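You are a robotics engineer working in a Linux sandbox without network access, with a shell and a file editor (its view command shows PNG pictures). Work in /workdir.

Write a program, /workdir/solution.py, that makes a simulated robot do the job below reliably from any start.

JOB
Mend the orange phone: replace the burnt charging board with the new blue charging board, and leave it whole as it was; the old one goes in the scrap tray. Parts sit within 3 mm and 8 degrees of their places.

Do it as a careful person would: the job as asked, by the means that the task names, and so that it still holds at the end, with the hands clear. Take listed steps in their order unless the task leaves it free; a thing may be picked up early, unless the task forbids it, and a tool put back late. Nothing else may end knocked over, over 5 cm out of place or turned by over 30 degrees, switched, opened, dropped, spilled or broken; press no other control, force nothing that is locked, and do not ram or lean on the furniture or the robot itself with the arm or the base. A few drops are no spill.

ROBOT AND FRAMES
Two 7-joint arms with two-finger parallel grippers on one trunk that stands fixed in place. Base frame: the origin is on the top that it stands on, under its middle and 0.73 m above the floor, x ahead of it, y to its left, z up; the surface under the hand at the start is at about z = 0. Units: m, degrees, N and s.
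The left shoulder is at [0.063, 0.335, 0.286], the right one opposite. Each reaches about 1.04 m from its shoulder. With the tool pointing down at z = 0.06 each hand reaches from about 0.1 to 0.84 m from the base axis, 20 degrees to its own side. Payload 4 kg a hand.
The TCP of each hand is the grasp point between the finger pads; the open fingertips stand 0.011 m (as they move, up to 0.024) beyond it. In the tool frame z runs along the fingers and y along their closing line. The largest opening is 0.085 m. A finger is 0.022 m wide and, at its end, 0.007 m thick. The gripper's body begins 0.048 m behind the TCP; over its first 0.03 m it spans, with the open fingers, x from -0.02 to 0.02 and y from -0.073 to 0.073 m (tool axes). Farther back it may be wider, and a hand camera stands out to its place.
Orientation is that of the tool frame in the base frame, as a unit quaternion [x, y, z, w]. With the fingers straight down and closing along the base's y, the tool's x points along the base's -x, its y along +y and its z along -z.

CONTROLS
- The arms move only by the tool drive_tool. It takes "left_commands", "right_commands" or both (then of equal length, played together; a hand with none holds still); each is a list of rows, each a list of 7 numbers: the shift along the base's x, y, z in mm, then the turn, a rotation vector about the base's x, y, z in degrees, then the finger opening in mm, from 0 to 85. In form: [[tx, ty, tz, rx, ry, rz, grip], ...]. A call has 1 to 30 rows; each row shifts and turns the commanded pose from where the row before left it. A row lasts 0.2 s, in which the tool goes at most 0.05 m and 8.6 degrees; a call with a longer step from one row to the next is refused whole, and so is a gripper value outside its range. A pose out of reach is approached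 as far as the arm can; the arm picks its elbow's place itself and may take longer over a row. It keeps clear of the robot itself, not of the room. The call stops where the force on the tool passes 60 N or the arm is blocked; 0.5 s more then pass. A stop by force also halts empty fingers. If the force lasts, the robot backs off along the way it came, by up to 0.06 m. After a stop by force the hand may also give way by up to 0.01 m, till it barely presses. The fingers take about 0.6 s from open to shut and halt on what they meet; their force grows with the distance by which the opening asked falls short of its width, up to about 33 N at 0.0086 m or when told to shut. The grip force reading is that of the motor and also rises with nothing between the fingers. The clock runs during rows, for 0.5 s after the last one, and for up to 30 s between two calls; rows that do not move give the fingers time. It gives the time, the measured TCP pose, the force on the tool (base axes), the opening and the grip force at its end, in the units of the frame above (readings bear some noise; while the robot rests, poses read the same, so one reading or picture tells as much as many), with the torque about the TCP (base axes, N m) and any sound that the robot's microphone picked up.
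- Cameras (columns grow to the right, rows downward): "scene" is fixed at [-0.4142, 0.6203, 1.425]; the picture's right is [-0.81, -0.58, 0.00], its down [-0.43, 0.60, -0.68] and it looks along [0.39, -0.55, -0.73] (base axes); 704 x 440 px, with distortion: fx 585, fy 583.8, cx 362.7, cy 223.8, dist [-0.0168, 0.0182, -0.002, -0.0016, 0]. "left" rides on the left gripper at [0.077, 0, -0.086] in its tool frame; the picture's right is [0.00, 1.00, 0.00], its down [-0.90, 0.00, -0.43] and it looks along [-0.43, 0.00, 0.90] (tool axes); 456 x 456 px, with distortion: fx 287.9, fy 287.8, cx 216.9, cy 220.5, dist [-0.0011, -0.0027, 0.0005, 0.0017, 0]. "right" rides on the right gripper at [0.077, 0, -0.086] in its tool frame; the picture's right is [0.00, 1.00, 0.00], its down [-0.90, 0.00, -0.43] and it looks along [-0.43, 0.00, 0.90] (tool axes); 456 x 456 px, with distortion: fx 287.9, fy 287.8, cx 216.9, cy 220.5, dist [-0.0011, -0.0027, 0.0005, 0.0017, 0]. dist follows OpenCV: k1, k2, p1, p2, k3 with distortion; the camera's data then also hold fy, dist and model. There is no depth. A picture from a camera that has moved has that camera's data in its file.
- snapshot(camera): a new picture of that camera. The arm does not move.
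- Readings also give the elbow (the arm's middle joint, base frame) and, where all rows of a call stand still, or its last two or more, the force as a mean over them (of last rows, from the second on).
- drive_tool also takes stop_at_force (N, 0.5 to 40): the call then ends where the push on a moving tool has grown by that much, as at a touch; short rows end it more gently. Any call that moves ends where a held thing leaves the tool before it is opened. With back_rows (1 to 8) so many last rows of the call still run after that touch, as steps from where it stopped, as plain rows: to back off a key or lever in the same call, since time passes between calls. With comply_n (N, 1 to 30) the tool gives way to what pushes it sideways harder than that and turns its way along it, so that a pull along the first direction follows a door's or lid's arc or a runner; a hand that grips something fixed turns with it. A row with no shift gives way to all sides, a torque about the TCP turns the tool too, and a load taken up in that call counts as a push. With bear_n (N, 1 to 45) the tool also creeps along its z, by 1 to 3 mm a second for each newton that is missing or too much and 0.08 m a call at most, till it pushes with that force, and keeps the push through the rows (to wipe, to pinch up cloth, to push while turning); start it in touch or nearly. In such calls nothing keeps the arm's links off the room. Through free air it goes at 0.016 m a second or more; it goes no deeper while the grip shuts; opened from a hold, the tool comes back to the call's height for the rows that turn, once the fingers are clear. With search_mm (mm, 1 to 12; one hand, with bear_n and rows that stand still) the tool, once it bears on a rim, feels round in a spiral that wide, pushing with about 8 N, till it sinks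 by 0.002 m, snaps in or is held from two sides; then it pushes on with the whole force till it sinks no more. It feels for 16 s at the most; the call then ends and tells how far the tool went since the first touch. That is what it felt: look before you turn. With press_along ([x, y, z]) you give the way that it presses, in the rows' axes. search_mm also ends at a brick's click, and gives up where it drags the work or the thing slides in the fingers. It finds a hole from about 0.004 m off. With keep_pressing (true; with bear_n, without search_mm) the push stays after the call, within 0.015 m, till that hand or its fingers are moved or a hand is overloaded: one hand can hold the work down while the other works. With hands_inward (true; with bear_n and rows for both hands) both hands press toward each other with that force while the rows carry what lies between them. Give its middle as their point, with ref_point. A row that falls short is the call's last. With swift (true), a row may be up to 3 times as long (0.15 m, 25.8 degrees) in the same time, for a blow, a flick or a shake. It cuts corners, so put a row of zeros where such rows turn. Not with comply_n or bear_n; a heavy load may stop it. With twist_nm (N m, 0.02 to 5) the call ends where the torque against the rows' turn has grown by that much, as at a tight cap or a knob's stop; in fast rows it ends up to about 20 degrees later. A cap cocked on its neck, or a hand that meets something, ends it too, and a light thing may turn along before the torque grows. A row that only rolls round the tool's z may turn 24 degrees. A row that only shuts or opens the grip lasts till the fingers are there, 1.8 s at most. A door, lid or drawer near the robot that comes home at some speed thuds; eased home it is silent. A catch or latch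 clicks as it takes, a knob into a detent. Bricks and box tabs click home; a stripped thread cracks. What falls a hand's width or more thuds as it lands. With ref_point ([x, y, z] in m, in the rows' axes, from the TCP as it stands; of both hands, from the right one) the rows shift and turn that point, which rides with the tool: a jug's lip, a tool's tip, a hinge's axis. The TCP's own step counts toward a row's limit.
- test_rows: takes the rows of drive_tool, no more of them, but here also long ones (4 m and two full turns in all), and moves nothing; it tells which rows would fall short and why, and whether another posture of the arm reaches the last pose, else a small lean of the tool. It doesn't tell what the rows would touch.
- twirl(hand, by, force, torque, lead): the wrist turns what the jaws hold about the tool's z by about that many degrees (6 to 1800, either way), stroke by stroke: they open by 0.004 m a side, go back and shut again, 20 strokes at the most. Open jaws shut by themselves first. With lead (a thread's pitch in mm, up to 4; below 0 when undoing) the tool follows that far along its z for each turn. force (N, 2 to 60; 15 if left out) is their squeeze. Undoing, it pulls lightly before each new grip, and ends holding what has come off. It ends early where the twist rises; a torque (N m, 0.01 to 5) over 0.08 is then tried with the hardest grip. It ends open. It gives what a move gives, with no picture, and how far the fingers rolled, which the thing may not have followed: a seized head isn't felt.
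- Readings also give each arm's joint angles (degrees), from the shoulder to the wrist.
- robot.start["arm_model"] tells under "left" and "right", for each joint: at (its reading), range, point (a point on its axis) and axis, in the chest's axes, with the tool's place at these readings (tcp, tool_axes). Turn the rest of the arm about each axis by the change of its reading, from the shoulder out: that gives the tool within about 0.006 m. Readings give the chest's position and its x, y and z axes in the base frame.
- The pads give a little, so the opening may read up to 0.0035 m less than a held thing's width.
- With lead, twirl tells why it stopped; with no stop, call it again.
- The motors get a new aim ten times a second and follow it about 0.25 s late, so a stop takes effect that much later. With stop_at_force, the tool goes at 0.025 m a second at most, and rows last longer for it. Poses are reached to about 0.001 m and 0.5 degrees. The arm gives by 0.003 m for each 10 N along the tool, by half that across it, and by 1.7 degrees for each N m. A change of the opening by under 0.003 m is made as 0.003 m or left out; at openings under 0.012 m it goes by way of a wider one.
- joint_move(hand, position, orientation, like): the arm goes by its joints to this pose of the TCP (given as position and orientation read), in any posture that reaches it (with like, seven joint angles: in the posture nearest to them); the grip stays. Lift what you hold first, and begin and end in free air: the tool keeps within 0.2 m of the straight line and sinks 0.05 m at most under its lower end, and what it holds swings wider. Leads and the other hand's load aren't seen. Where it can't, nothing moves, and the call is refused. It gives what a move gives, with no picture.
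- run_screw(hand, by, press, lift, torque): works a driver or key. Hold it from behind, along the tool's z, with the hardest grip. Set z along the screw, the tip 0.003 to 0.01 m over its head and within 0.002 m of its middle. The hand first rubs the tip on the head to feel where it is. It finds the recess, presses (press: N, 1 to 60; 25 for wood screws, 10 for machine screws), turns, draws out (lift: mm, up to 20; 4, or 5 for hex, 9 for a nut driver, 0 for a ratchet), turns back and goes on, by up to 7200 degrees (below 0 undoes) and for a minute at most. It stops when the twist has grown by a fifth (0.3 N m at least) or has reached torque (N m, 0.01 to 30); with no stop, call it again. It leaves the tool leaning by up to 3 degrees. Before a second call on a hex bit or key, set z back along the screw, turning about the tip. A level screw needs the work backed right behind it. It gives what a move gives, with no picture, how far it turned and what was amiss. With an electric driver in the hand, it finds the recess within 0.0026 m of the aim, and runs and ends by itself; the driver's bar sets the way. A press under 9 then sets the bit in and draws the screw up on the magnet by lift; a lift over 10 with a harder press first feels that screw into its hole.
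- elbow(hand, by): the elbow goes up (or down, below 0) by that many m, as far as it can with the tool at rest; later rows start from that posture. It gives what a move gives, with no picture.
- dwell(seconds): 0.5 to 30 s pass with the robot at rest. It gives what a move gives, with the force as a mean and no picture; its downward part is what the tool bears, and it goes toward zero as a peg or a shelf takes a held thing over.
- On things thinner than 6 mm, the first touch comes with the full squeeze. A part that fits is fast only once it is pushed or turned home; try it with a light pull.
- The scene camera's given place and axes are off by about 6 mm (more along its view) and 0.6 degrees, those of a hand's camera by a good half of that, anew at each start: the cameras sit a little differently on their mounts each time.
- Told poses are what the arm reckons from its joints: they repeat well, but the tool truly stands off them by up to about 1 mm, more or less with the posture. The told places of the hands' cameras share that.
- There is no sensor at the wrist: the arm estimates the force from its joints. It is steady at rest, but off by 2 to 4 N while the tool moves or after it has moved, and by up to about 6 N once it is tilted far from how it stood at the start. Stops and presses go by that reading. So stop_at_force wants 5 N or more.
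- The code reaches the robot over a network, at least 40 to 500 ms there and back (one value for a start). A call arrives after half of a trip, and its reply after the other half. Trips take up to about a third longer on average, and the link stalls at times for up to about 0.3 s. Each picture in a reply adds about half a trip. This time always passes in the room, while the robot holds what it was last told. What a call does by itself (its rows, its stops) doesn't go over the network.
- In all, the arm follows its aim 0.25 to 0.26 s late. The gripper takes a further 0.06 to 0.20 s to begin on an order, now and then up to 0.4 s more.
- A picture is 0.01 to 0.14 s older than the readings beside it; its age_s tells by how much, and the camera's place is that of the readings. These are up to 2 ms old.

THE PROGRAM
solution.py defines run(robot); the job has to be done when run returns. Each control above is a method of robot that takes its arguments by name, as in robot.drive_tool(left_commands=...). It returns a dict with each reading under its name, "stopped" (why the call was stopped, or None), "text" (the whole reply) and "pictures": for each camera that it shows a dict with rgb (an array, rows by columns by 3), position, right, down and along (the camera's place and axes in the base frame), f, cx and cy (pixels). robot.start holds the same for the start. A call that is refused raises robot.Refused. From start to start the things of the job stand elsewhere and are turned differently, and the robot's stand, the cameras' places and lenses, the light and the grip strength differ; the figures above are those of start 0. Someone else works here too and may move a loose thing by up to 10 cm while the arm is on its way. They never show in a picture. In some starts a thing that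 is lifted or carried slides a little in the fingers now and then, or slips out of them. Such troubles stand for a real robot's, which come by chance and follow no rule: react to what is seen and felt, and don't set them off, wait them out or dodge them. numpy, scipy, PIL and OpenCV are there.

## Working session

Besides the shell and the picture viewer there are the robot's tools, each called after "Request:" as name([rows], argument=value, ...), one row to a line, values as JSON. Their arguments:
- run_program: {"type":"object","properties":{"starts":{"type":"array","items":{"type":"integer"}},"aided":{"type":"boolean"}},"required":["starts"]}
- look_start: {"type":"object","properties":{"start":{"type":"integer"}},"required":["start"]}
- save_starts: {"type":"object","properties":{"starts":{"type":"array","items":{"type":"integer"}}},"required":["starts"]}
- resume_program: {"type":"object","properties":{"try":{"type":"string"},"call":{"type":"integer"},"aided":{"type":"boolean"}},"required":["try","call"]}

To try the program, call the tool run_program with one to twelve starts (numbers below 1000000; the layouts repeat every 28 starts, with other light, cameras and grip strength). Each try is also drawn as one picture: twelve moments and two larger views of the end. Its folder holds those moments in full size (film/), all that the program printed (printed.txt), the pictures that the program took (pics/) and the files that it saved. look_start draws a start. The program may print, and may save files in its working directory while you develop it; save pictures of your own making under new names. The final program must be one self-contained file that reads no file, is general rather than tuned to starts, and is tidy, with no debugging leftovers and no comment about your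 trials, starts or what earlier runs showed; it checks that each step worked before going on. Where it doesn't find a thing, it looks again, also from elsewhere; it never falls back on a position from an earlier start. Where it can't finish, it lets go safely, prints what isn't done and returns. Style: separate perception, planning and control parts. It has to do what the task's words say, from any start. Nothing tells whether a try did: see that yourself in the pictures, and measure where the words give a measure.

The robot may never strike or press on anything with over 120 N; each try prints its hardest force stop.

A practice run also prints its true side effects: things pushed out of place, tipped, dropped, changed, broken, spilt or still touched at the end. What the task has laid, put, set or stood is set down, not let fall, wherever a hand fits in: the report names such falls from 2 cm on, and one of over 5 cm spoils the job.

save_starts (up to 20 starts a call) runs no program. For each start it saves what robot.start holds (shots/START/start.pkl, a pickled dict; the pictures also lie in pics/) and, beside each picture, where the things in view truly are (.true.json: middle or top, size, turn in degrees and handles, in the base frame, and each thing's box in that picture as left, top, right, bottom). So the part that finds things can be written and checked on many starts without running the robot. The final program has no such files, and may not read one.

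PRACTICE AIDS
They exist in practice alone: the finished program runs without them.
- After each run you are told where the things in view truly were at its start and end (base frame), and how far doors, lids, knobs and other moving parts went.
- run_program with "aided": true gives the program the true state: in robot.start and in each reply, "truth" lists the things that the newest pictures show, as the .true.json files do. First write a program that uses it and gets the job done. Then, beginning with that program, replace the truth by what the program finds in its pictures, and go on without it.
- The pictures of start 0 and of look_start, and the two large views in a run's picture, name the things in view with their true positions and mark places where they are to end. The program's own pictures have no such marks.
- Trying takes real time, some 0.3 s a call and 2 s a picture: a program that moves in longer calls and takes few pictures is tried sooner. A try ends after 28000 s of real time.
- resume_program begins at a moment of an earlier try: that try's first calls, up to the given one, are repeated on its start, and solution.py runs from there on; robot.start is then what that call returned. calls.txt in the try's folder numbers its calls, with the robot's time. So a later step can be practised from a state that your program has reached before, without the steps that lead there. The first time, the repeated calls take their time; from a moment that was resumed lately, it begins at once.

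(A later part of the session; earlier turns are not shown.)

View /workdir/tmp/a.png

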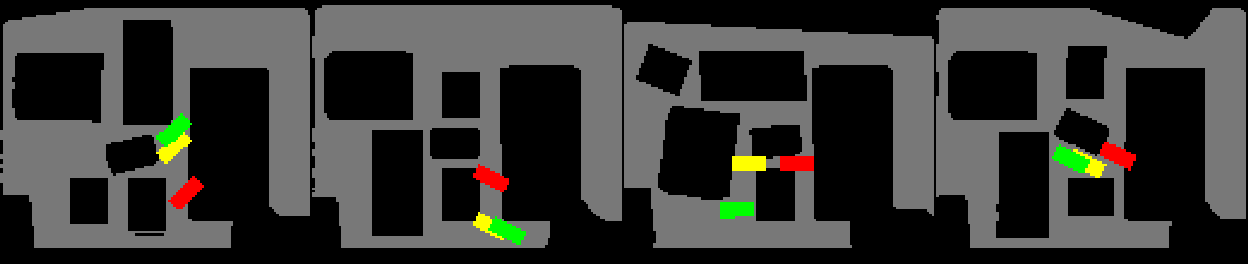

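```bash
cd /workdir && ls && wc -l src/* && cat build.sh && cat src/z_hook.py && cat src/d_plan.py
```

```text
__pycache__
build.sh
exp1.py
exp2.py
exp3.py
exp4.py
exp5.py
exp6.py
exp7.py
exp8.py
lib0.py
lib1.py
pics
runs
shots
solution.py
src
start0
tmp
  129 src/a_geometry.py
  191 src/b_shapes.py
  417 src/c_vision.py
  229 src/d_plan.py
  124 src/e_control.py
  494 src/f_job.py
  109 src/z_hook.py
 1693 total
cd /workdir; if [ "$1" = final ]; then cat src/[a-f]_*.py > solution.py; else cat src/[a-f]_*.py src/z_hook.py > solution.py; fi; python -m py_compile solution.py && python -m pyflakes solution.py 2>/dev/null; wc -l solution.py


# ---- development hook (not part of the final program) ----
import pickle as _pk, sys as _sys
np.set_printoptions(precision=2, suppress=True, linewidth=200)
_S = {"n": 0, "calls": 0, "repair": None}
_log = open("log.txt", "w", buffering=1)
def _L(*a): print(*(str(x).replace("array", "").replace("; the commanded pose now lies on the row's line, as far along as the tool got", "") for x in a), file=_log)
def _pp(T): return None if T is None else np.r_[T[:3, 3], Rotation.from_matrix(T[:3, :3]).as_euler('ZYX', degrees=True)]
def _stack():
    f, out = _sys._getframe(2), []
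    while f:
        if f.f_code.co_name not in ('run', 'persist', '_w', '<module>', '_drive') and f.f_code.co_filename == _stack.__code__.co_filename: out.append(f.f_code.co_name)
        f = f.f_back
    return '/'.join(out[::-1])
def _look(self):
    r = self.robot.snapshot(camera=self.side); picture = r["pictures"][self.side]; _S["calls"] += 1
    R = _S["repair"]; _S["n"] += 1
    _pk.dump(dict(pic=picture, told=self.pose @ self.camera, tool=self.pose, opening=self.opening, truth=r.get("truth"), tag=_stack(), mount=self.mount.error,
                  phone=R.phone, places=dict(R.places), held=R.held and R.held.name, hold=R.hold, first_hold=R.first_hold, step=_S.get("step")), open(f"v{_S['n']:03d}.pkl", "wb"))
    _L(f"  VIEW {_S['n']} call {_S['calls']} {_stack()}")
    return View(picture, self.pose @ self.camera, self.mount, [Solid(self.pose, finger_boxes(self.opening))])
Arm.look = _look
_read0 = Arm._read
def _read(self, reply):
    _read0(self, reply)
    extra = [l for l in reply["text"].split("\n") if not l.startswith(("left_", "right_", "chest", "clock", "left joints", "right joints", "stopped"))]
    if hasattr(self, "aim"):
        _S["calls"] += 1
        _L(f"    {_S['calls']} t{reply['clock']:.0f} {_stack()} p{self.pose[:3,3].round(1)} h{heading_of(self.pose):.1f} F{self.force} o{self.opening:.1f}", (reply["stopped"] or "").replace("(left hand): the force on the tool changed by as much as was asked", "F"), extra or "")
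Arm._read = _read
def _wrap(name, show):
    f = getattr(Repair, name)
    def _w(self, *a, **k):
        _S["repair"] = self
        if name == "persist": _S["step"] = (a[0].__name__, a[1] and a[1][0].name); _L("STEP", *_S["step"])
        try: out = f(self, *a, **k)
        except Failure as e:
            if not getattr(e, "told", 0): e.told = 1; _L("  !! FAIL", name, e)
            raise
        if show: _L("  >>", name, show(self, a, out))
        return out
    _w.__name__ = name
    setattr(Repair, name, _w)
_wrap("persist", None)
for _n in ("take_out", "scrap", "put_in", "put_aside"): _wrap(_n, None)
_wrap("measure_phone", lambda s, a, o: (_pp(s.phone), _pp(s.arm.mount.error)))
_wrap("inspect", lambda s, a, o: (a[0].name, _pp(o), "seat", None if o is None else _pp(inverse(a[0].seat_in(s.phone)) @ o)))
_wrap("search_view", lambda s, a, o: (a[0].name, _pp(o)))
_wrap("free_spot", lambda s, a, o: (a[0].name, _pp(o)))
_wrap("measure_hold", lambda s, a, o: (s.held.name, _pp(s.grip.pose @ s.hold)))
_wrap("release", None)
_wrap("draw_clear", lambda s, a, o: ("## DRAG", a[0].name, _pp(a[1]), _pp(s.places[a[0].name])[:2]))
_wrap("press_home", lambda s, a, o: o)
_can0 = Arm.can_reach
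def _can(self, poses):
    r = _can0(self, poses); _S["calls"] += 1
    if not r: _L("     cannot reach", _pp(poses[-1]))
    return r
Arm.can_reach = _can
_merit0 = believable
def believable(s):
    _L("     merit", None if s is None else f"{s.score:.2f} {s.seen:.2f}", _stack().split('/')[-1]); return _merit0(s)

_wrap("pick", lambda s, a, o: (a[0].name, o, a[1].tips, a[1].heading))
# stress test: let go of things on purpose
DROP_CHANCE = 0.85
import random as _rnd
_drive0 = Arm._drive
def _drive(self, steps, guard=None):
    R = _S["repair"]; tag = _stack()
    if "rng" not in _S: _S["rng"] = _rnd.Random(int(abs(self.robot.start["pictures"]["scene"]["rgb"].astype(int).sum())) + DROP_SEED)
    if R and R.held and self.width == 0 and tag.endswith("carry/move") and ("lift" not in tag or _S["rng"].random() < 0.35) and "turn_over" not in tag and 2 < len(steps) <= 28 and R.held.name.split()[0] in DROP_PARTS and _S.setdefault("drops", {}).get(_S["step"], 0) < DROP_MAX and _S["rng"].random() < DROP_CHANCE:
        k = _S["rng"].randrange(0, len(steps) - 2); _S["drops"][_S["step"]] = _S["drops"].get(_S["step"], 0) + 1
        steps = steps[:k + 3]
        reply = self.robot.drive_tool(left_commands=[[*map(float, s), 0.0 if i < k else R.grip.width + 3.5] for i, s in enumerate(steps)] + [[0] * 6 + [R.grip.width + 3.5]] * 2)
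        self._read(reply)
        for s in steps: self.aim = advanced(self.aim, s)
        if reply["stopped"]: self.aim = self.pose
        _L("  ## FORCED DROP", R.held.name, _pp(self.pose @ R.hold))
        _drive0(self, [np.zeros(6)] * 5)
        return False
    return _drive0(self, steps, guard)
Arm._drive = _drive
DROP_SEED, DROP_MAX, DROP_PARTS = 1, 2, ("new",)
ATTEMPTS = 7

_wrap("follow_stray", lambda s, a, o: ("## STRAY", a[0].name, _pp(s.places.get(a[0].name))))
_wrap("turn_over", lambda s, a, o: ("## TURNED", a[0].name))
def _tr(s, a, o):
    return ("## FOUND" if o[0] is not a[0] or tilt_of(o[1]) > 6 else "found", o[0].name, "upright" if o[0] is a[0] else "OVERTURNED", _pp(o[1]).round(0))
_wrap("track_down", _tr)

FLIP = False
def _flip(self, part):
    G1, G2 = Grip((-2.4, 3, 8), 13.9, 8, heading=90, lean=38), Grip((18, 0, 23), 19, 8, lean=-66)
    self.fetch(part, self.locate(part)); self.set_down(self.spot_for_held(self.grip, G1), 3)
    pose = self.locate(part)
    if not self.pick(part, G1, pose): _L("  ## NO FLIP"); return
    spot = self.free_spot(part, {G2})
    if spot is None: _L("  ## NO FLIP"); return
    self.set_down(spot @ G2.pose @ self.hold, 8); self.places[part.name] = spot
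    _L("  ## FLIPPED")
_steps0 = Repair.steps
def _steps(self):
    s = _steps0(self)
    if FLIP: s.insert(6, ("flip", _flip.__get__(self), (NEW_PART,)))
    return s
Repair.steps = _steps
# ----------------------------------------------------------------------------
# Planning: how each part is held, and where it goes
# ----------------------------------------------------------------------------

CARRY_HEIGHT = 47           # of a carried part's underside; clears the phone and all on the mat
HOVER_HEIGHT = 76           # of the empty tool; its fingertips clear the closed phone
SURVEY_HEIGHT = 250
TRANSIT_HEIGHT = 340        # clears the standing leaflets
PARKING = (280, -600, 400)  # where the right hand waits, out of the left arm's way
TRAY_FLOOR, BLOCK_TOP = 3.7, 14
HEADINGS = (-130, 120)      # what the left wrist can turn to
NEAREST_REACH = 130         # from the robot's axis
CLUTTER_HEIGHT = 80         # of what else stands about the mat
FAR_EDGE = 325              # the hand keeps on this side of it; leaflets lean back from there

# How a part may be turned on the mat, against the phone.
TURNS = (0, 90, -90, 45, -45, 22, -22, 68, -68, 113, -113)

# Where the hand bulges, in the tool frame: knuckles, body, camera and wrist.
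BULGES = [(0, 40, -25), (0, -40, -25), (-20, 0, -48), (-40, 0, -100), (90, 0, -86),
          (45, 0, -300), (-45, 0, -300)]


def room_ahead(tool):
    """How far the hand could go on along x before it met what leans at the mat's far edge."""
    x, _, z = transform(tool, BULGES).T
    return (FAR_EDGE + 0.7 * z - x).min()


@dataclass(frozen=True)
class Grip:
    """A way to take a part, in the part's own frame."""

    tips: tuple             # the point between the fingertips
    width: float            # between the pads
    play: float             # extra opening while the fingers go round the part
    heading: float = 0
    lean: float = 0

    @property
    def pose(self):
        tips = tool_pose(self.tips, self.heading, self.lean)
        return tips @ make_pose((0, 0, -finger_reach(self.width)))

    @property
    def lowest(self):
        """The height of the fingertips' lower corners."""
        return self.tips[2] - 11 * abs(np.sin(np.radians(self.lean)))

    @property
    def leeway(self):
        """Between the pads a part tends only to sink and to swing about their closing line."""
        crosswise = self.heading % 180
        return np.array((0.5, 0.25, 2, 3, 0.4, 0.4) if crosswise else (0.3, 0.5, 2, 0.4, 4, 0.4))

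    def suits_wrist(self, pose):
        return HEADINGS[0] <= heading_of(pose @ self.pose) <= HEADINGS[1]

    def plumb(self, pose):
        """The same grip, with the tool as upright as the pads allow on a part at this pose."""
        ahead, _, up = (pose @ flat_pose(0, 0, 0, self.heading))[2, :3]
        return replace(self, lean=np.degrees(np.arctan2(ahead, up)))


@dataclass(frozen=True, eq=False)
class Part:
    """A part of the phone, with where it belongs and how it is handled."""

    shape: Shape
    seat: tuple             # its origin in the phone's frame
    engaged: float          # this near above its seat it can only be inside its guides
    grip: Grip              # the grip that there is room for in the phone
    other_grips: tuple      # for wherever it may fall
    snap: tuple = None      # where it is pressed home, if it is a snap fit
    askew: float = 3        # it seems to tilt more than this only if it rides on something

    @property
    def name(self):
        return self.shape.name

    def seat_in(self, phone):
        return phone @ make_pose(self.seat)

    def grips_on(self, pose):
        """The grips, either way round, that the wrist can turn to; usual and safe ones first."""
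        grips = [replace(grip, heading=grip.heading + turn)
                 for turn in (0, 180) for grip in (self.grip, *self.other_grips)]
        grips += [grip.plumb(pose) for grip in grips if abs(grip.plumb(pose).lean) > 6]
        return sorted((grip for grip in grips if grip.suits_wrist(pose)),
                      key=lambda grip: room_ahead(pose @ grip.pose) < -15)


def board_part(shape, height):
    """A board is taken low down by its socket. The lean keeps the wrist off the other arm."""
    return Part(shape, seat=(-48.2, 0, 26), engaged=3.5, askew=5,
                grip=Grip((-2.4, 6.5, height), 13.9, 7, heading=90, lean=4.5),
                other_grips=(Grip((-2.4, 3.1, 4), 12.8, 5),
                             Grip((-2.4, 9, 3), 13.9, 3.5, heading=90)))


BURNT_PART, NEW_PART = board_part(BURNT_BOARD, 3.1), board_part(NEW_BOARD, 3.6)

COVER_PART = Part(
    COVER, seat=(0, 0, 26), engaged=2.3, grip=Grip((0, 0, 2.5), 56, 11), snap=(0, 0, 16),
    other_grips=(Grip((35, 0, 4), 56, 7), Grip((-35, 0, 4), 56, 7)))

# With so little play, the fingertips come to rest on the phone's rim and not outside it.
BATTERY_PART = Part(
    BATTERY, seat=(15, 0, 27.4), engaged=2.1, grip=Grip((0, 0, 2.6), 42, 4),
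    other_grips=(Grip((0, 0, 2.6), 60, 8, heading=90),
                 Grip((18, 0, 3), 42, 8), Grip((-18, 0, 3), 42, 8)))

SPEAKER_PART = Part(
    SPEAKER, seat=(-31, 0, 26), engaged=3, grip=Grip((2, 0, 3.8), 42, 4), snap=(3, 0, 12.3),
    other_grips=(Grip((2, 0, 4), 42, 8), Grip((12, 0, 4), 42, 6), Grip((-8, 0, 4), 42, 6)))

# What covers the charging board, from the outside in.
IN_THE_WAY = (COVER_PART, BATTERY_PART, SPEAKER_PART)

# The parts that may roll over in a fall, as they then lie.
UNDERSIDE_GRIPS = (Grip((0, 0, 2), 19, 6), Grip((0, 0, 2), 44, 6, heading=90),
                   Grip((18, 0, 2), 19, 4), Grip((-18, 0, 2), 19, 4))
OVERTURNED = {
    part: replace(part, shape=OTHER_SIDE[part.shape], grip=grips[0], other_grips=grips[1:])
    for part, grips in (
        (BURNT_PART, UNDERSIDE_GRIPS), (NEW_PART, UNDERSIDE_GRIPS),
        (SPEAKER_PART, (Grip((3, 0, 2), 42, 8), Grip((9, 0, 3), 42, 4), Grip((-3, 0, 3), 42, 4))))}

# Taken at a slant and stood on end, such a part tips back the right way up.
# The first grip takes it; the second is where the hand then stands.
TURNING_GRIPS = {
    NEW_PART: (Grip((0, 0, 7.7), 19, 8, lean=38), Grip((18, 0, 23), 19, 8, lean=-66)),
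    SPEAKER_PART: (Grip((-3, 0, 7.7), 42, 8, lean=38), Grip((20, 0, 23), 42, 8, lean=-48))}


def lookouts(centre, height):
    """Tool poses from which the camera looks down on the table round a point."""
    for offset in ((0, 0), (-40, 70), (30, -70), (-60, -20)):
        yield tool_pose((*(np.array(centre) + offset), height), 0, -15)


def fitting(free, margin, pose, x0, x1, y0, y1):
    """The cells about which a rectangle in a pose's frame lies on free cells, with a margin."""
    rectangle = [(x0, y0, 0), (x1, y0, 0), (x1, y1, 0), (x0, y1, 0)]
    corners = transform(pose, rectangle)[:, 1::-1] / MatMap.CELL
    half = int(np.abs(corners).max() + margin / MatMap.CELL) + 2
    corners = np.int32(half + 0.5 + corners)
    kernel = cv2.fillConvexPoly(np.zeros((2 * half + 1,) * 2, np.float32), corners, 1)
    cv2.polylines(kernel, [corners], True, 1, thickness=round(2 * margin / MatMap.CELL))
    return cv2.filter2D(np.float32(~free), -1, kernel) < 0.5


class MatPlanner:
    """Chooses where on the mat to lay a part, among low things given as (shape, pose) pairs.

    A load is a shape with the grips that there must be room for.
    """

    def __init__(self, phone, mat, things):
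        self.phone, self.mat, self.things = phone, mat, things
        self.offered = {turn: np.linalg.norm(mat.points, axis=-1) < NEAREST_REACH for turn in TURNS}

    def spots(self, loads):
        """Poses for the first load, the best first; if possible they leave room for the rest."""
        for some in (loads, loads[:1]):
            while choice := self._choose(some):
                turn, spot = choice
                self.offered[turn] |= self.mat.within(spot, 25)
                yield spot

    def _choose(self, loads):
        """The turn and pose for the first load in the roomiest packing of them all, or None."""
        anchors = transform(self.phone, [(0, 0, 0), (-300, 300, 0), (300, 300, 0),
                                         (-300, 0, 0), (300, 0, 0)])
        for margin, anchor in product((12, 9, 6, 3), anchors):
            choices, things = [], list(self.things)
            for shape, grips in loads:
                choices.append(self._nearest(shape, grips, anchor, margin, things))
                if choices[-1] is None:
                    break
                things.append((shape, choices[-1][1]))
            else:
                return choices[0]
        return None

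    def _nearest(self, shape, grips, anchor, margin, things):
        """The turn and pose nearest to an anchor with room for a shape, fingers and hand."""
        points, (x0, y0, _), (x1, y1, _) = self.mat.points, shape.low, shape.high
        empty, low = self._room(things)
        best, least = None, np.inf
        for turn in TURNS:
            pose = flat_pose(0, 0, 0, yaw_of(self.phone) + turn)
            if not all(grip.suits_wrist(pose) for grip in grips):
                continue
            roomy = fitting(empty, margin, pose, x0, x1, y0, y1) & ~self.offered[turn]
            for grip in grips:
                hand, fingers = pose @ flat_pose(*grip.tips, grip.heading), grip.width / 2 + 14
                roomy &= fitting(empty, margin, hand, -12, 12, -fingers, fingers)
                roomy &= points[..., 0] < room_ahead(pose @ grip.pose)
                for x, y, z in transform(pose @ grip.pose, BULGES):
                    if z < CLUTTER_HEIGHT and roomy.any():
                        roomy &= fitting(low, margin, make_pose((x, y, 0)), -8, 8, -8, 8)
            costs = np.linalg.norm(points[roomy] - anchor, axis=1) + 60 * bool(turn)
            if roomy.any() and costs.min() < least:
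                best, least = (turn, shifted(pose, *points[roomy][costs.argmin()])), costs.min()
        return best

    def _room(self, things):
        """Where the mat is empty, and where nothing tall stands."""
        mat = self.mat
        outside = np.min([shape.outside(pose, mat.points) for shape, pose in things], axis=0)
        return mat.bare & mat.usable & (outside > 3), mat.bare | (outside < 35)

    def way_out(self, shape, pose):
        """The straight shift that takes a hemmed-in shape to where it has the most room."""
        def cost(shift):
            rubbing = sum((shape.outside(pose, taken - share * shift) < -3).sum()
                          for share in (0.25, 0.5, 0.75, 1))
            crowding = np.clip(15 - shape.outside(pose, taken - shift), 0, None).sum()
            return crowding + 10 * rubbing + np.linalg.norm(shift)

        tray, points = dict(self.things).get(TRAY), self.mat.points
        if tray is not None and TRAY.outside(tray, pose[:3, 3]) < 0:
            return (tray - pose)[:3, 3] * (1, 1, 0)
        free = self._room(self.things)[0] & (points[..., 0] < FAR_EDGE)
        taken = points[~free & self.mat.within(pose, 150)]
        return min((transform(flat_pose(0, 0, 0, yaw), (length, 0, 0))
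                    for yaw in range(0, 360, 15) for length in (20, 40, 60)), key=cost)
```

```bash
cd /workdir && cat src/f_job.py
```

```text
# ----------------------------------------------------------------------------
# Control: the repair
# ----------------------------------------------------------------------------

ATTEMPTS = 12
LEAST_BITE = 3.3            # how far the fingertips must reach down a part's sides

# Ways in which a part may have sunk and swung between the pads, in the tool frame.
SLIDES = [make_pose((0, 0, 20 + drop), (0, swing, 0)) @ make_pose((0, 0, -20))
          for drop in (0, 3, 6, 9) for swing in (-16, -8, 0, 8, 16)]


class Repair:
    """The job's steps, with what is known so far of the phone and the loose things."""

    def __init__(self, robot):
        self.robot = robot
        self.arm, self.idle_arm = Arm(robot, "left"), Arm(robot, "right")
        self.phone = None
        self.places = {}            # where each loose thing was last known to be, by its name
        self.held = None            # the part in the fingers
        self.grip = None            # how it was taken
        self.hold = None            # its pose in the tool frame
        self.first_hold = None      # the same at the moment when it was taken
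        self.mat = None

    @property
    def table(self):
        return self.phone[2, 3]

    def others(self, name):
        """The phone and every known loose thing but one, as (shape, pose) pairs."""
        places = dict(self.places)
        if self.held:
            places[self.held.name] = self.arm.pose @ self.hold
        things = [(LOOSE_THINGS[other], pose) for other, pose in places.items()]
        things.append((OPEN_PHONE, self.phone))
        return [(shape, pose) for shape, pose in things if shape.name != name]

    def hiders(self, shape=None):
        """The solids that may stand between the camera and a shape."""
        return [Solid(pose, other.boxes) for other, pose in self.others(shape and shape.name)]

    # Finding things ---------------------------------------------------------

    def find_phone(self):
        """Park the right hand, and look for the phone, first where the scene camera shows it."""
        idle = self.idle_arm
        idle.move(at_height(idle.aim, PARKING[2]))
        idle.move(shifted(idle.aim, *PARKING - idle.aim[:3, 3]))
        picture = self.robot.start["pictures"]["scene"]
        hint = search_phone(View(picture, told_pose(picture), Mount()), (300, 0, 0), 500)
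        points = [(220, y) for y in (-150, 150, -300)]
        if hint is not None:
            points.insert(0, hint[:2, 3] * (1, 0.55))
        self.arm.move(at_height(self.arm.aim, TRANSIT_HEIGHT + 20))
        for point in points:
            self.arm.move(tool_pose((*point, TRANSIT_HEIGHT), 0, -15))
            pose = search_phone(self.arm.look(), (*point, 0), 300)
            if pose is not None:
                self.phone = levelled(pose, 0)
                return
        raise Failure("the phone is nowhere to be seen")

    def measure_phone(self):
        """Look at the phone from all round and touch it: that places it and the hand camera."""
        arm, views = self.arm, []
        arm.width = 85
        for point, heading in (((40, 20, 180), 0), ((0, 0, 125), -65), ((0, 0, 125), 80),
                               ((0, 0, 125), 0), ((-15, 0, 90), 0)):
            arm.move(self.phone @ tool_pose(point, heading))
            views.append(arm.look())
        self.phone = calibrate_on_phone(self.phone, views, least=3)
        arm.set_fingers(0)
        arm.reach(self.phone @ tool_pose((0, 0, CLOSED_PHONE.face + finger_reach(0) + 10), 0))
        if not arm.lower(20):
            raise Mishap("the phone was not felt where it was seen")
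        table = arm.pose[2, 3] - finger_reach(0) - CLOSED_PHONE.face
        self.phone = calibrate_on_phone(at_height(self.phone, table), views, least=4)
        self.places = {part.name: part.seat_in(self.phone) for part in (*IN_THE_WAY, BURNT_PART)}

    def survey(self):
        """Views of the whole work place, each from somewhere else."""
        for lookout in lookouts(self.phone[:2, 3] * (1, 0.55), self.table + SURVEY_HEIGHT):
            self.arm.rise(self.table + HOVER_HEIGHT)
            self.arm.width = 85
            self.arm.move(lookout)
            yield self.arm.look()

    def search_view(self, shape, view, centre, half, bases):
        """Where a view shows a thing on one of these heights, or None.

        Away from the mat and the jig, a sighting counts only if it is beyond doubt.
        """
        ways = (LYING_FLAT, ()) if shape is TRAY else (LYING_ANYHOW, LEANINGS)
        sightings = [search(shape, view, centre, half, self.table + base, self.hiders(shape), *ways)
                     for base in bases]
        best = max(filter(None, sightings), key=merit, default=None)
        if believable(best) and (merit(best) > 0.85 or self.mat.borders(best.pose)
                                 or OPEN_PHONE.outside(self.phone, best.pose[:3, 3]) < 0):
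            return best.pose
        return None

    def find(self, shape, bases):
        """The places at which views of the whole work place seem to show a thing."""
        for view in self.survey():
            pose = self.search_view(shape, view, view.camera[:2, 3], 280, bases)
            if pose is not None:
                yield pose

    def find_tray(self):
        for pose in self.find(TRAY, (0,)):
            self.places[TRAY.name] = pose
            return pose
        raise Mishap("the scrap tray is nowhere to be seen")

    def find_room(self, part):
        """Look the mat over until there is somewhere to lay a part."""
        for view in self.survey():
            self.mat = self.mat or MatMap(view, self.phone)
            self.mat.update(view, self.hiders())
            for shape, base in ((TRAY, 0), (NEW_BOARD, BLOCK_TOP)):
                pose = self.search_view(shape, view, view.camera[:2, 3], 280, (base,))
                if pose is not None:
                    self.places[shape.name] = pose
            if self.free_spot(part, {part.grip}) is not None:
                return
        raise Failure(f"there is no room on the mat for the {part.name}")

    def planner(self, part):
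        return MatPlanner(self.phone, self.mat, self.others(part.name))

    def free_spot(self, part, grips):
        """Where the hand has room and reach to hold a part on the mat by these grips, or None."""
        rest = [(other.shape, {other.grip}) for other in IN_THE_WAY
                if other.name != part.name and self.is_seated(other, self.places[other.name])]
        for spot in self.planner(part).spots([(part.shape, grips)] + rest):
            tools = [spot @ grip.pose for grip in grips]
            if all(self.arm.can_reach([self.over(tool), tool]) for tool in tools):
                return spot
        return None

    def over(self, tool):
        """A tool pose raised to where the empty hand hovers."""
        return at_height(tool, self.table + HOVER_HEIGHT)

    def viewpoint(self, part, pose):
        """The tool pose from which a part is best measured."""
        return self.over(levelled(pose) @ part.grips_on(levelled(pose))[0].pose)

    def inspect(self, part, guess):
        """Measure a part from two close views of where it should be; None if it is not there."""
        arm, shape, hiders = self.arm, part.shape, self.hiders(part.shape)
        levels = self.table + np.array((0, TRAY_FLOOR, BLOCK_TOP, part.seat[2]))
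        arm.rise(self.table + HOVER_HEIGHT)
        arm.width = part.grip.width + 25
        arm.move(shifted(self.viewpoint(part, guess), 0, 35, 25))
        views = [arm.look()]
        sighting = measure(shape, guess, views, levels, hiders)
        pose = sighting.pose
        if merit(sighting) <= 0.8:
            bases = {0, BLOCK_TOP, round(guess[2, 3] - self.table)}
            pose = self.search_view(shape, views[0], guess[:2, 3], 120, bases)
        if pose is None:
            return None
        arm.move(self.viewpoint(part, pose))
        views.append(arm.look())
        pose = measure(shape, pose, views, levels, hiders).pose
        if not confirms(views[1], shape, pose, hiders):
            return None
        self.places[shape.name] = pose
        return pose

    def recognise(self, *forms):
        """In which of these forms a part lies now, and where, with the hand hovering over it."""
        name = forms[0].name
        known = [(form, self.places[name]) for form in forms if name in self.places]
        found = ((form, pose) for form in forms if not form.shape.plain
                 for pose in self.find(form.shape, (0, BLOCK_TOP, 30)))
        for form, guess in chain(known, found):
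            pose = self.inspect(form, guess)
            if pose is not None:
                return form, pose
        raise Mishap(f"the {name} is nowhere to be seen")

    def locate(self, part):
        return self.recognise(part)[1]

    def track_down(self, part):
        """The form and pose of a part that may have fallen, whichever way up it lies."""
        try:
            return self.recognise(*filter(None, (part, OVERTURNED.get(part))))
        except Mishap:
            self.follow_stray(part)
            raise

    def follow_stray(self, part):
        """Take what is new on the mat for a lost part; if it was looked at in vain, lay it flat."""
        for view in self.survey():
            spot = self.mat.stray(view, self.hiders(part.shape))
            if spot is not None:
                before, self.places[part.name] = self.places.get(part.name), spot
                if before is not None and gap(before, spot)[0] < 20:
                    self.draw_clear(part, spot)
                return

    def is_seated(self, part, pose, slack=1):
        """Whether a part at this pose is in its place in the phone; slack widens the limits."""
        offset = inverse(part.seat_in(self.phone)) @ pose
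        return (np.hypot(*offset[:2, 3]) < 2 * slack and offset[2, 3] < 1.8 * slack
                and abs(yaw_of(offset)) < 3 * slack and tilt_of(offset) < part.askew * slack)

    def is_in(self, tray, pose):
        """Whether a part at this pose lies on the tray's floor."""
        return TRAY.outside(tray, pose[:3, 3]) < -12 and pose[2, 3] < self.table + TRAY_FLOOR + 4

    # Handling parts ---------------------------------------------------------

    def check_hold(self):
        """Make sure by the fingers' opening that the part is still between them."""
        arm, part = self.arm, self.held
        if abs(arm.opening - self.grip.width) > 4:
            arm.rest()
            self.places[part.name] = levelled(arm.pose @ self.hold, self.table)
            if arm.opening < 1:
                self.held = None
                raise Mishap(f"the {part.name} slipped out of the fingers")
            self.grip = replace(self.grip, width=arm.opening)
            raise Mishap(f"the {part.name} has turned in the fingers")

    def carry(self, goal, pace=15):
        """Move the held part to a pose."""
        self.arm.move(goal @ inverse(self.hold), pace)
        self.check_hold()
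        if gap(self.arm.pose @ self.hold, goal)[0] > 3:
            self.arm.reach(goal @ inverse(self.hold), pace)

    def measure_hold(self):
        """See how far the held part has slid in the fingers, and return the view."""
        part, view, tool = self.held, self.arm.look(), self.arm.pose
        leeway, hiders = self.grip.leeway, self.hiders(part.shape)
        sighting = fit(part.shape, tool @ self.first_hold, [view], leeway, hiders)
        if sighting.score < 0.75:
            guesses = [tool @ slide @ self.first_hold for slide in SLIDES]
            slid = max((fit(part.shape, guess, [view], 2 * leeway, hiders) for guess in guesses),
                       key=lambda other: other.score)
            if slid.score > sighting.score + 0.1:
                sighting = slid
        if sighting.score > 0.45:
            self.hold = inverse(tool) @ sighting.pose
        return view

    def pick(self, part, grip, pose):
        """Take a part and lift it; tell whether the fingers got round it."""
        arm, grasp, up = self.arm, pose @ grip.pose, pose[:3, 2]
        bite = part.shape.high[2] - grip.lowest
        arm.rise(self.table + HOVER_HEIGHT)
        arm.width = grip.width + grip.play
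        if arm.move(self.over(grasp)) and arm.descend(grasp, (bite + 9, bite + 4), up):
            arm.lower(bite + 4, up)
        if bite - difference(arm.pose, grasp)[:3] @ up < LEAST_BITE:
            return False
        arm.set_fingers(0)
        if abs(arm.opening - grip.width) > 2.5:
            arm.set_fingers(grip.width + grip.play + 3)
            return False
        self.held, self.grip, self.hold = part, grip, inverse(grip.pose)
        self.hold[(0, 2), 3] = (inverse(arm.pose) @ pose)[(0, 2), 3]
        self.first_hold = self.hold
        self.lift()
        return True

    def clearance(self):
        """How high the held part is above the table."""
        return self.held.shape.lowest(self.arm.pose @ self.hold) - self.table

    def lift(self):
        """Raise the held part to the carrying height."""
        rise = CARRY_HEIGHT - self.clearance()
        if rise > 1:
            self.carry(shifted(self.arm.pose @ self.hold, z=rise), pace=3)

    def release(self):
        """Open the fingers a little, and go up clear of the part."""
        part, self.held = self.held, None
        self.places[part.name] = self.arm.pose @ self.hold
        self.arm.set_fingers(self.grip.width + max(self.grip.play, 7))
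        self.arm.rise(self.table + HOVER_HEIGHT, pace=6)

    def set_down(self, spot, highest):
        """Lower the held part onto a spot until it rests there, and let go of it."""
        part = self.held
        self.carry(shifted(spot, z=self.table + CARRY_HEIGHT - part.shape.lowest(spot)))
        self.arm.lower(CARRY_HEIGHT + 8)
        self.check_hold()
        if self.clearance() > highest:
            self.measure_hold()
        if self.clearance() > highest:
            self.mat.block(spot)
            self.lift()
            raise Mishap(f"something lies where the {part.name} was to go")
        self.release()

    def spot_for_held(self, *grips):
        spot = self.free_spot(self.held, set(grips))
        if spot is None:
            raise Failure(f"there is no room on the mat for the {self.held.name}")
        return spot

    def insert(self):
        """Bring the held part into its guides in the phone, and let go of it."""
        arm, part = self.arm, self.held
        if self.grip != part.grip:
            raise Mishap(f"the {part.name} needs a fresh grip")
        self.carry(at_height(part.seat_in(self.phone), self.table + CARRY_HEIGHT))
        for along, across in ((0, 0), (0, 0), (1.5, 0), (-1.5, 0), (0, 1.2), (0, -1.2)):
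            view = self.measure_hold()
            if gap(self.hold, inverse(part.grip.pose))[1] > 8:
                raise Mishap(f"the {part.name} sits askew in the fingers")
            sighting = fit(OPEN_PHONE, self.phone, [view], (0.7, 0.7, 0.3, 0.05, 0.05, 0.2),
                           self.hiders(OPEN_PHONE), reaches=(3, 2))
            seat = part.seat_in(sighting.pose if sighting.score > SURE else self.phone)
            goal = seat @ inverse(self.hold) @ make_pose((along, across, 0))
            if arm.descend(goal, (15, 11.5, 8)):
                arm.lower(16)
            self.check_hold()
            if arm.pose[2, 3] - goal[2, 3] < part.engaged:
                self.release()
                return
            self.lift()
        raise Mishap(f"the {part.name} does not go into its place")

    def press_home(self, part):
        """Press a snap fit with the closed fingers, and tell whether it is home."""
        arm = self.arm
        point = transform(part.seat_in(self.phone), part.snap) + (0, 0, finger_reach(0))
        arm.set_fingers(0)
        arm.reach(tool_pose(point + (0, 0, 10), yaw_of(self.phone)))
        arm.lower(18)
        if arm.pose[2, 3] - point[2] > part.engaged:
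            return False
        snapped = arm.press()
        arm.rise(point[2] + 6)
        if snapped:
            return True
        arm.lower(14)
        return arm.pose[2, 3] - point[2] < 0.5

    def put_aside(self):
        """Lay down whatever is in the fingers."""
        if self.held:
            self.lift()
            self.mat.update(self.arm.look(), self.hiders())
            self.set_down(self.spot_for_held(self.grip, self.held.grip), highest=20)

    def draw_clear(self, part, pose):
        """Slide a hemmed-in part over the mat, with the closed fingers resting on it."""
        arm, shift = self.arm, self.planner(part).way_out(part.shape, pose)
        top = transform(pose, (*part.grip.tips[:2], part.shape.face)) + (0, 0, finger_reach(0))
        arm.rise(self.table + HOVER_HEIGHT)
        arm.set_fingers(0)
        arrived = arm.move(self.over(tool_pose(top, heading_of(arm.aim))))
        if arrived and arm.lower(arm.pose[2, 3] - top[2] + 5):
            arm.slide(shift)
            self.places[part.name] = shifted(pose, *shift)

    def fetch(self, part, pose):
        """Pick a part up, by another grip where there is no room for the usual one."""
        if self.is_seated(part, pose):
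            if not self.pick(part, part.grip, part.seat_in(self.phone)):
                self.inspect(part, pose)
                raise Mishap(f"the fingers missed the {part.name}")
            return
        for grip in part.grips_on(pose):
            if self.pick(part, grip, pose):
                return
            before, pose = pose, self.locate(part)
            if gap(before, pose)[0] > 20:
                raise Mishap(f"the {part.name} was no longer where it had been seen")
            if pose[2, 3] < self.table + 12:
                self.draw_clear(part, pose)
                pose = self.locate(part)
        raise Mishap(f"the fingers cannot get round the {part.name}")

    def turn_over(self, part, pose, slanted, tipping):
        """Take an overturned part at a slant, stand it on end, and let it tip over."""
        self.fetch(part, pose)
        self.set_down(self.spot_for_held(self.grip, slanted), highest=3)
        pose = self.locate(part)
        if not self.pick(part, slanted, pose):
            self.mat.block(pose)
            raise Mishap(f"there is no room to turn the {part.name} over")
        spot = self.spot_for_held(tipping)
        self.set_down(spot @ tipping.pose @ self.hold, highest=8)
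        self.places[part.name] = spot @ make_pose(turn=(0, 0, 180))

    def locate_upright(self, part):
        """Where a part lies, once it has been turned the right way up if need be."""
        form, pose = self.track_down(part)
        if form is part:
            return pose
        self.turn_over(form, pose, *TURNING_GRIPS[part])
        return self.locate(part)

    # The steps --------------------------------------------------------------

    def take_out(self, part):
        """Lift a part out of the phone and lay it on the mat."""
        if not self.is_seated(part, self.places[part.name]):
            self.locate_upright(part)
        self.find_room(part)
        self.fetch(part, self.locate(part))
        self.measure_hold()
        self.set_down(self.spot_for_held(self.grip, part.grip), highest=3)
        if self.locate(part)[2, 3] > self.table + 20:
            raise Mishap(f"the {part.name} is not out of the phone")

    def scrap(self, part):
        """Lay a part in the middle of the tray, unless it is seen to lie in there already."""
        tray, form, pose = self.find_tray(), part, self.places[part.name]
        if not self.is_seated(part, pose):
            form, pose = self.track_down(part)
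            if self.is_in(tray, pose):
                return
        self.fetch(form, pose)
        yaw = yaw_of(self.phone) + part.grip.heading - self.grip.heading
        self.carry(flat_pose(*tray[:2, 3], self.table + CARRY_HEIGHT, yaw))
        sighting = fit_widely(TRAY, tray, [self.arm.look()], LYING_FLAT, self.hiders(TRAY))
        if sighting.score < 0.6:
            raise Mishap("the scrap tray is no longer where it was seen")
        self.set_down(flat_pose(*sighting.pose[:2, 3], self.table, yaw), highest=TRAY_FLOOR + 5)
        _, pose = self.track_down(part)
        if not self.is_in(self.find_tray(), pose):
            raise Mishap(f"the {part.name} is not in the tray")

    def put_in(self, part):
        """Fit a part into the phone, and press it home if it is a snap fit."""
        pose = self.locate_upright(part)
        if not self.is_seated(part, pose):
            self.fetch(part, pose)
            self.insert()
            pose = self.locate(part)
        if part.snap and self.is_seated(part, pose, slack=2.5):
            if not self.press_home(part):
                raise Mishap(f"the {part.name} has not snapped home")
            pose = self.locate(part)
        if not self.is_seated(part, pose):
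            raise Mishap(f"the {part.name} does not sit in its place")
        self.places[part.name] = part.seat_in(self.phone)

    def steps(self):
        """The job as (description, action, arguments)."""
        to_fit = (NEW_PART, *reversed(IN_THE_WAY))
        return [("find the phone", self.find_phone, ()),
                ("measure the phone", self.measure_phone, ()),
                *((f"take out the {part.name}", self.take_out, (part,)) for part in IN_THE_WAY),
                (f"put the {BURNT_PART.name} in the tray", self.scrap, (BURNT_PART,)),
                *((f"put in the {part.name}", self.put_in, (part,)) for part in to_fit),
                ("check the tray", self.scrap, (BURNT_PART,))]

    def persist(self, action, arguments):
        """Do a step, and after a mishap do it afresh with empty fingers."""
        for attempt in range(1, ATTEMPTS + 1):
            try:
                self.put_aside()
                return action(*arguments)
            except Mishap as mishap:
                if attempt == ATTEMPTS:
                    raise
                print(f"Trying again: {mishap}.")

    def withdraw(self):
        """Let go safely and take the hand well clear."""
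        try:
            self.put_aside()
        except Failure:
            if self.held:
                self.arm.lower(self.arm.pose[2, 3])
                self.release()
        self.arm.move(at_height(self.arm.aim, max(self.arm.pose[2, 3], 180)))


def run(robot):
    repair = Repair(robot)
    steps = repair.steps()
    try:
        while steps:
            _, action, arguments = steps[0]
            repair.persist(action, arguments)
            steps.pop(0)
        print("The phone is mended.")
    except (Failure, robot.Refused) as failure:
        print(f"Stopped: {failure}. Not done: {'; '.join(step[0] for step in steps)}.")
    repair.withdraw()
```

```bash
cd /workdir && cat src/e_control.py && sed -n 1,130p src/a_geometry.py
```

```text
# ----------------------------------------------------------------------------
# Control: the arm
# ----------------------------------------------------------------------------

TOUCH_FORCE, BUMP_FORCE, PRESS_FORCE = 6, 8, 42


class Arm:
    """An arm with its gripper and hand camera. The aim is the pose last commanded."""

    def __init__(self, robot, side):
        self.robot, self.side = robot, side
        self._read(robot.start)
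        self.aim, self.width = self.pose, min(self.opening, 85)
        self.camera = inverse(self.pose) @ told_pose(robot.start["pictures"][side])
        self.mount = Mount()
        self.snaps = 0

    def _read(self, reply):
        turn = Rotation.from_quat(reply[f"{self.side}_orientation"]).as_rotvec(degrees=True)
        self.pose = make_pose(1000 * np.array(reply[f"{self.side}_position"]), turn)
        self.force = np.array(reply[f"{self.side}_ft_force"])
        self.opening = 1000 * reply[f"{self.side}_opening"]

    def _rows(self, steps):
        rows = [[*map(float, step), float(self.width)] for step in steps]
        return {f"{self.side}_commands": rows}

    def _drive(self, steps, guard=None):
        """Run the steps, and tell whether they all ran."""
        options = {"stop_at_force": guard} if guard else {}
        for first in range(0, len(steps), 30):
            some = steps[first:first + 30]
            reply = self.robot.drive_tool(**self._rows(some), **options)
            self._read(reply)
            self.snaps += "snap" in reply["text"]
            if reply["stopped"] or "out of reach" in reply["text"]:
                self.aim = self.pose
                return False
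            for step in some:
                self.aim = advanced(self.aim, step)
        return True

    def move(self, goal, pace=25, guard=None):
        """Go straight to a pose, at a pace in mm a row, and tell whether nothing stopped it."""
        steps = []
        for leg in legs(self.aim, goal):
            distance, angle = np.linalg.norm(leg[:3]), np.linalg.norm(leg[3:])
            count = int(np.ceil(max(1, distance / pace, angle / 8)))
            steps += [leg / count] * count
        return self._drive(steps + [np.zeros(6)] * 2, guard)

    def can_reach(self, poses):
        """Whether the arm could go through these poses; it does not move."""
        steps = [leg for way in zip([self.aim, *poses], poses) for leg in legs(*way)]
        return "fall short" not in self.robot.test_rows(**self._rows(steps))["text"]

    def reach(self, goal, pace=25):
        """Go to a pose through free air, and make sure of getting there."""
        for _ in range(2):
            self.move(goal, pace)
            distance, angle = gap(goal, self.pose)
            if distance < 3 and angle < 2:
                return
            self.aim = self.pose
        raise Mishap("the hand did not get where it was sent")

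    def rise(self, z, pace=10):
        """Go straight up to a height, unless the hand is that high already."""
        if self.pose[2, 3] < z - 2:
            self.reach(at_height(self.aim, z), pace)

    def descend(self, goal, heights, up=UP):
        """Come down toward a pose in stages, and tell whether the way was clear.

        Each stage works off what friction in the joints has left over from the one before.
        """
        bias = np.zeros(6)
        for height in heights:
            stage = shifted(goal, *height * up)
            if not self.move(advanced(stage, bias), pace=4, guard=BUMP_FORCE):
                return False
            bias += np.clip(0.8 * difference(stage, self.pose), -2, 2)
        return True

    def lower(self, depth, up=UP):
        """Go down by a depth at most, and tell whether the hand touched something on the way."""
        before = self.force[2]
        finished = self.move(shifted(self.aim, *-depth * up), pace=1.5, guard=TOUCH_FORCE)
        return not finished or self.force[2] - before > TOUCH_FORCE

    def press(self):
        """Push down harder and harder, then ease off; tell whether a catch was heard to snap."""
        touching, resting, snaps = self.aim, self.force.copy(), self.snaps
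        for _ in range(14):
            load = self.force - resting
            if self.snaps > snaps or load[2] > PRESS_FORCE:
                break
            self.move(shifted(self.aim, *np.clip(0.25 * load[:2], -2, 2), -3.5), pace=2)
        self.move(touching, pace=5)
        return self.snaps > snaps

    def slide(self, shift):
        """Move sideways while bearing lightly on what the fingers touch."""
        steps = [np.zeros(6)] * 3 + [np.pad(shift, (0, 3)) / 10] * 10 + [np.zeros(6)] * 2
        self._read(self.robot.drive_tool(**self._rows(steps), bear_n=TOUCH_FORCE))
        self.aim = self.pose

    def rest(self):
        """Stand still while the fingers go to their width."""
        self._drive([np.zeros(6)] * 3)

    def set_fingers(self, width):
        if width != self.width:
            self.width = width
            self.rest()

    def look(self):
        """A new view from the hand camera."""
        picture = self.robot.snapshot(camera=self.side)["pictures"][self.side]
        fingers = Solid(self.pose, finger_boxes(self.opening))
        return View(picture, self.pose @ self.camera, self.mount, [fingers])


"""Mend the orange phone: open it, swap its charging board, and close it again.

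The left arm does the work and its hand camera does the measuring.
Lengths are in mm, angles in degrees, forces in N; a pose is a 4 x 4 matrix.
"""
from collections import namedtuple
from dataclasses import dataclass, replace
from itertools import chain, product

import cv2
import numpy as np
from scipy.spatial.transform import Rotation


class Failure(Exception):
    """A step that cannot be finished."""


class Mishap(Failure):
    """A step that went wrong in a way that another go may mend."""


# ----------------------------------------------------------------------------
# Geometry
# ----------------------------------------------------------------------------

UP = np.array((0.0, 0.0, 1.0))


def make_pose(shift=(0, 0, 0), turn=(0, 0, 0)):
    pose = np.eye(4)
    pose[:3, :3] = Rotation.from_rotvec(turn, degrees=True).as_matrix()
    pose[:3, 3] = shift
    return pose


def flat_pose(x, y, z, yaw):
    return make_pose((x, y, z), (0, 0, yaw))


def inverse(pose):
    return np.linalg.inv(pose)


def transform(pose, points):
    return np.asarray(points, float) @ pose[:3, :3].T + pose[:3, 3]


def shifted(pose, x=0.0, y=0.0, z=0.0):
    """The pose moved along the base's axes."""
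    return make_pose((x, y, z)) @ pose


def at_height(pose, z):
    return shifted(pose, z=z - pose[2, 3])


def yaw_of(pose):
    return np.degrees(np.arctan2(pose[1, 0], pose[0, 0]))


def heading_of(tool):
    """The tool's yaw, unwrapped so that a turn between two headings never winds the wrist up."""
    return (yaw_of(tool) + 200) % 360 - 200


def tilt_of(pose):
    return np.degrees(np.arccos(min(1.0, abs(pose[2, 2]))))


def levelled(pose, z=None):
    """The pose tipped level by the shortest way."""
    yaw = np.degrees(np.arctan2(pose[1, 0] - pose[0, 1], pose[0, 0] + pose[1, 1]))
    return flat_pose(*pose[:2, 3], pose[2, 3] if z is None else z, yaw)


def difference(goal, start):
    """Shift and rotation vector, in the base's axes, that lead from start to goal."""
    turn = Rotation.from_matrix(goal[:3, :3] @ start[:3, :3].T).as_rotvec(degrees=True)
    return np.concatenate([goal[:3, 3] - start[:3, 3], turn])


def advanced(pose, step):
    """The pose after a step such as difference() gives."""
    result = make_pose(pose[:3, 3] + step[:3], step[3:6])
    result[:3, :3] = result[:3, :3] @ pose[:3, :3]
    return result


def gap(a, b):
    """Distance and angle between two poses."""
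    step = difference(a, b)
    return np.linalg.norm(step[:3]), np.linalg.norm(step[3:])


def tool_pose(point, heading, lean=0.0):
    """The tool pointing down with its camera toward the heading, and leaning that way."""
    return (flat_pose(*point, heading) @ make_pose(turn=(0, lean, 0))
            @ make_pose(turn=(180, 0, 0)))


def legs(start, goal):
    """The steps between two tool poses. Wide turns are made upright, the way the wrist allows."""
    poses, turn = [start], heading_of(goal) - heading_of(start)
    if abs(turn) > (20 if max(tilt_of(start), tilt_of(goal)) > 20 else 150):
        height = max(start[2, 3], goal[2, 3])
        for share in (0, 0.5, 1):
            x, y = (start + share * (goal - start))[:2, 3]
            poses.append(tool_pose((x, y, height), heading_of(start) + share * turn))
    poses.append(goal)
    return [difference(end, beginning) for beginning, end in zip(poses, poses[1:])]


def finger_reach(opening):
    """How far the fingertips stand beyond the TCP; they swing on a linkage."""
    return np.sqrt(57.15 ** 2 - (opening / 2 - 5) ** 2) - 32.7


def finger_boxes(opening):
    """The room that the gripper takes in the tool frame, as (x0, x1, y0, y1, z0, z1)."""
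    tip, pad = finger_reach(opening), opening / 2
    one_side = [(-12, 12, pad - 0.7, pad + 8.5, tip - 40, tip + 1),
                (-15, 15, pad + 5, pad + 16, tip - 60, tip - 17),
                (-20, 20, pad + 3, pad + 30, tip - 70, tip - 33),
                (-20, 20, pad + 20, 75, -80, tip - 42)]
    other_side = [(x0, x1, -y1, -y0, z0, z1) for x0, x1, y0, y1, z0, z1 in one_side]
    return one_side + other_side + [(-20, 20, -45, 45, -120, -48)]
```

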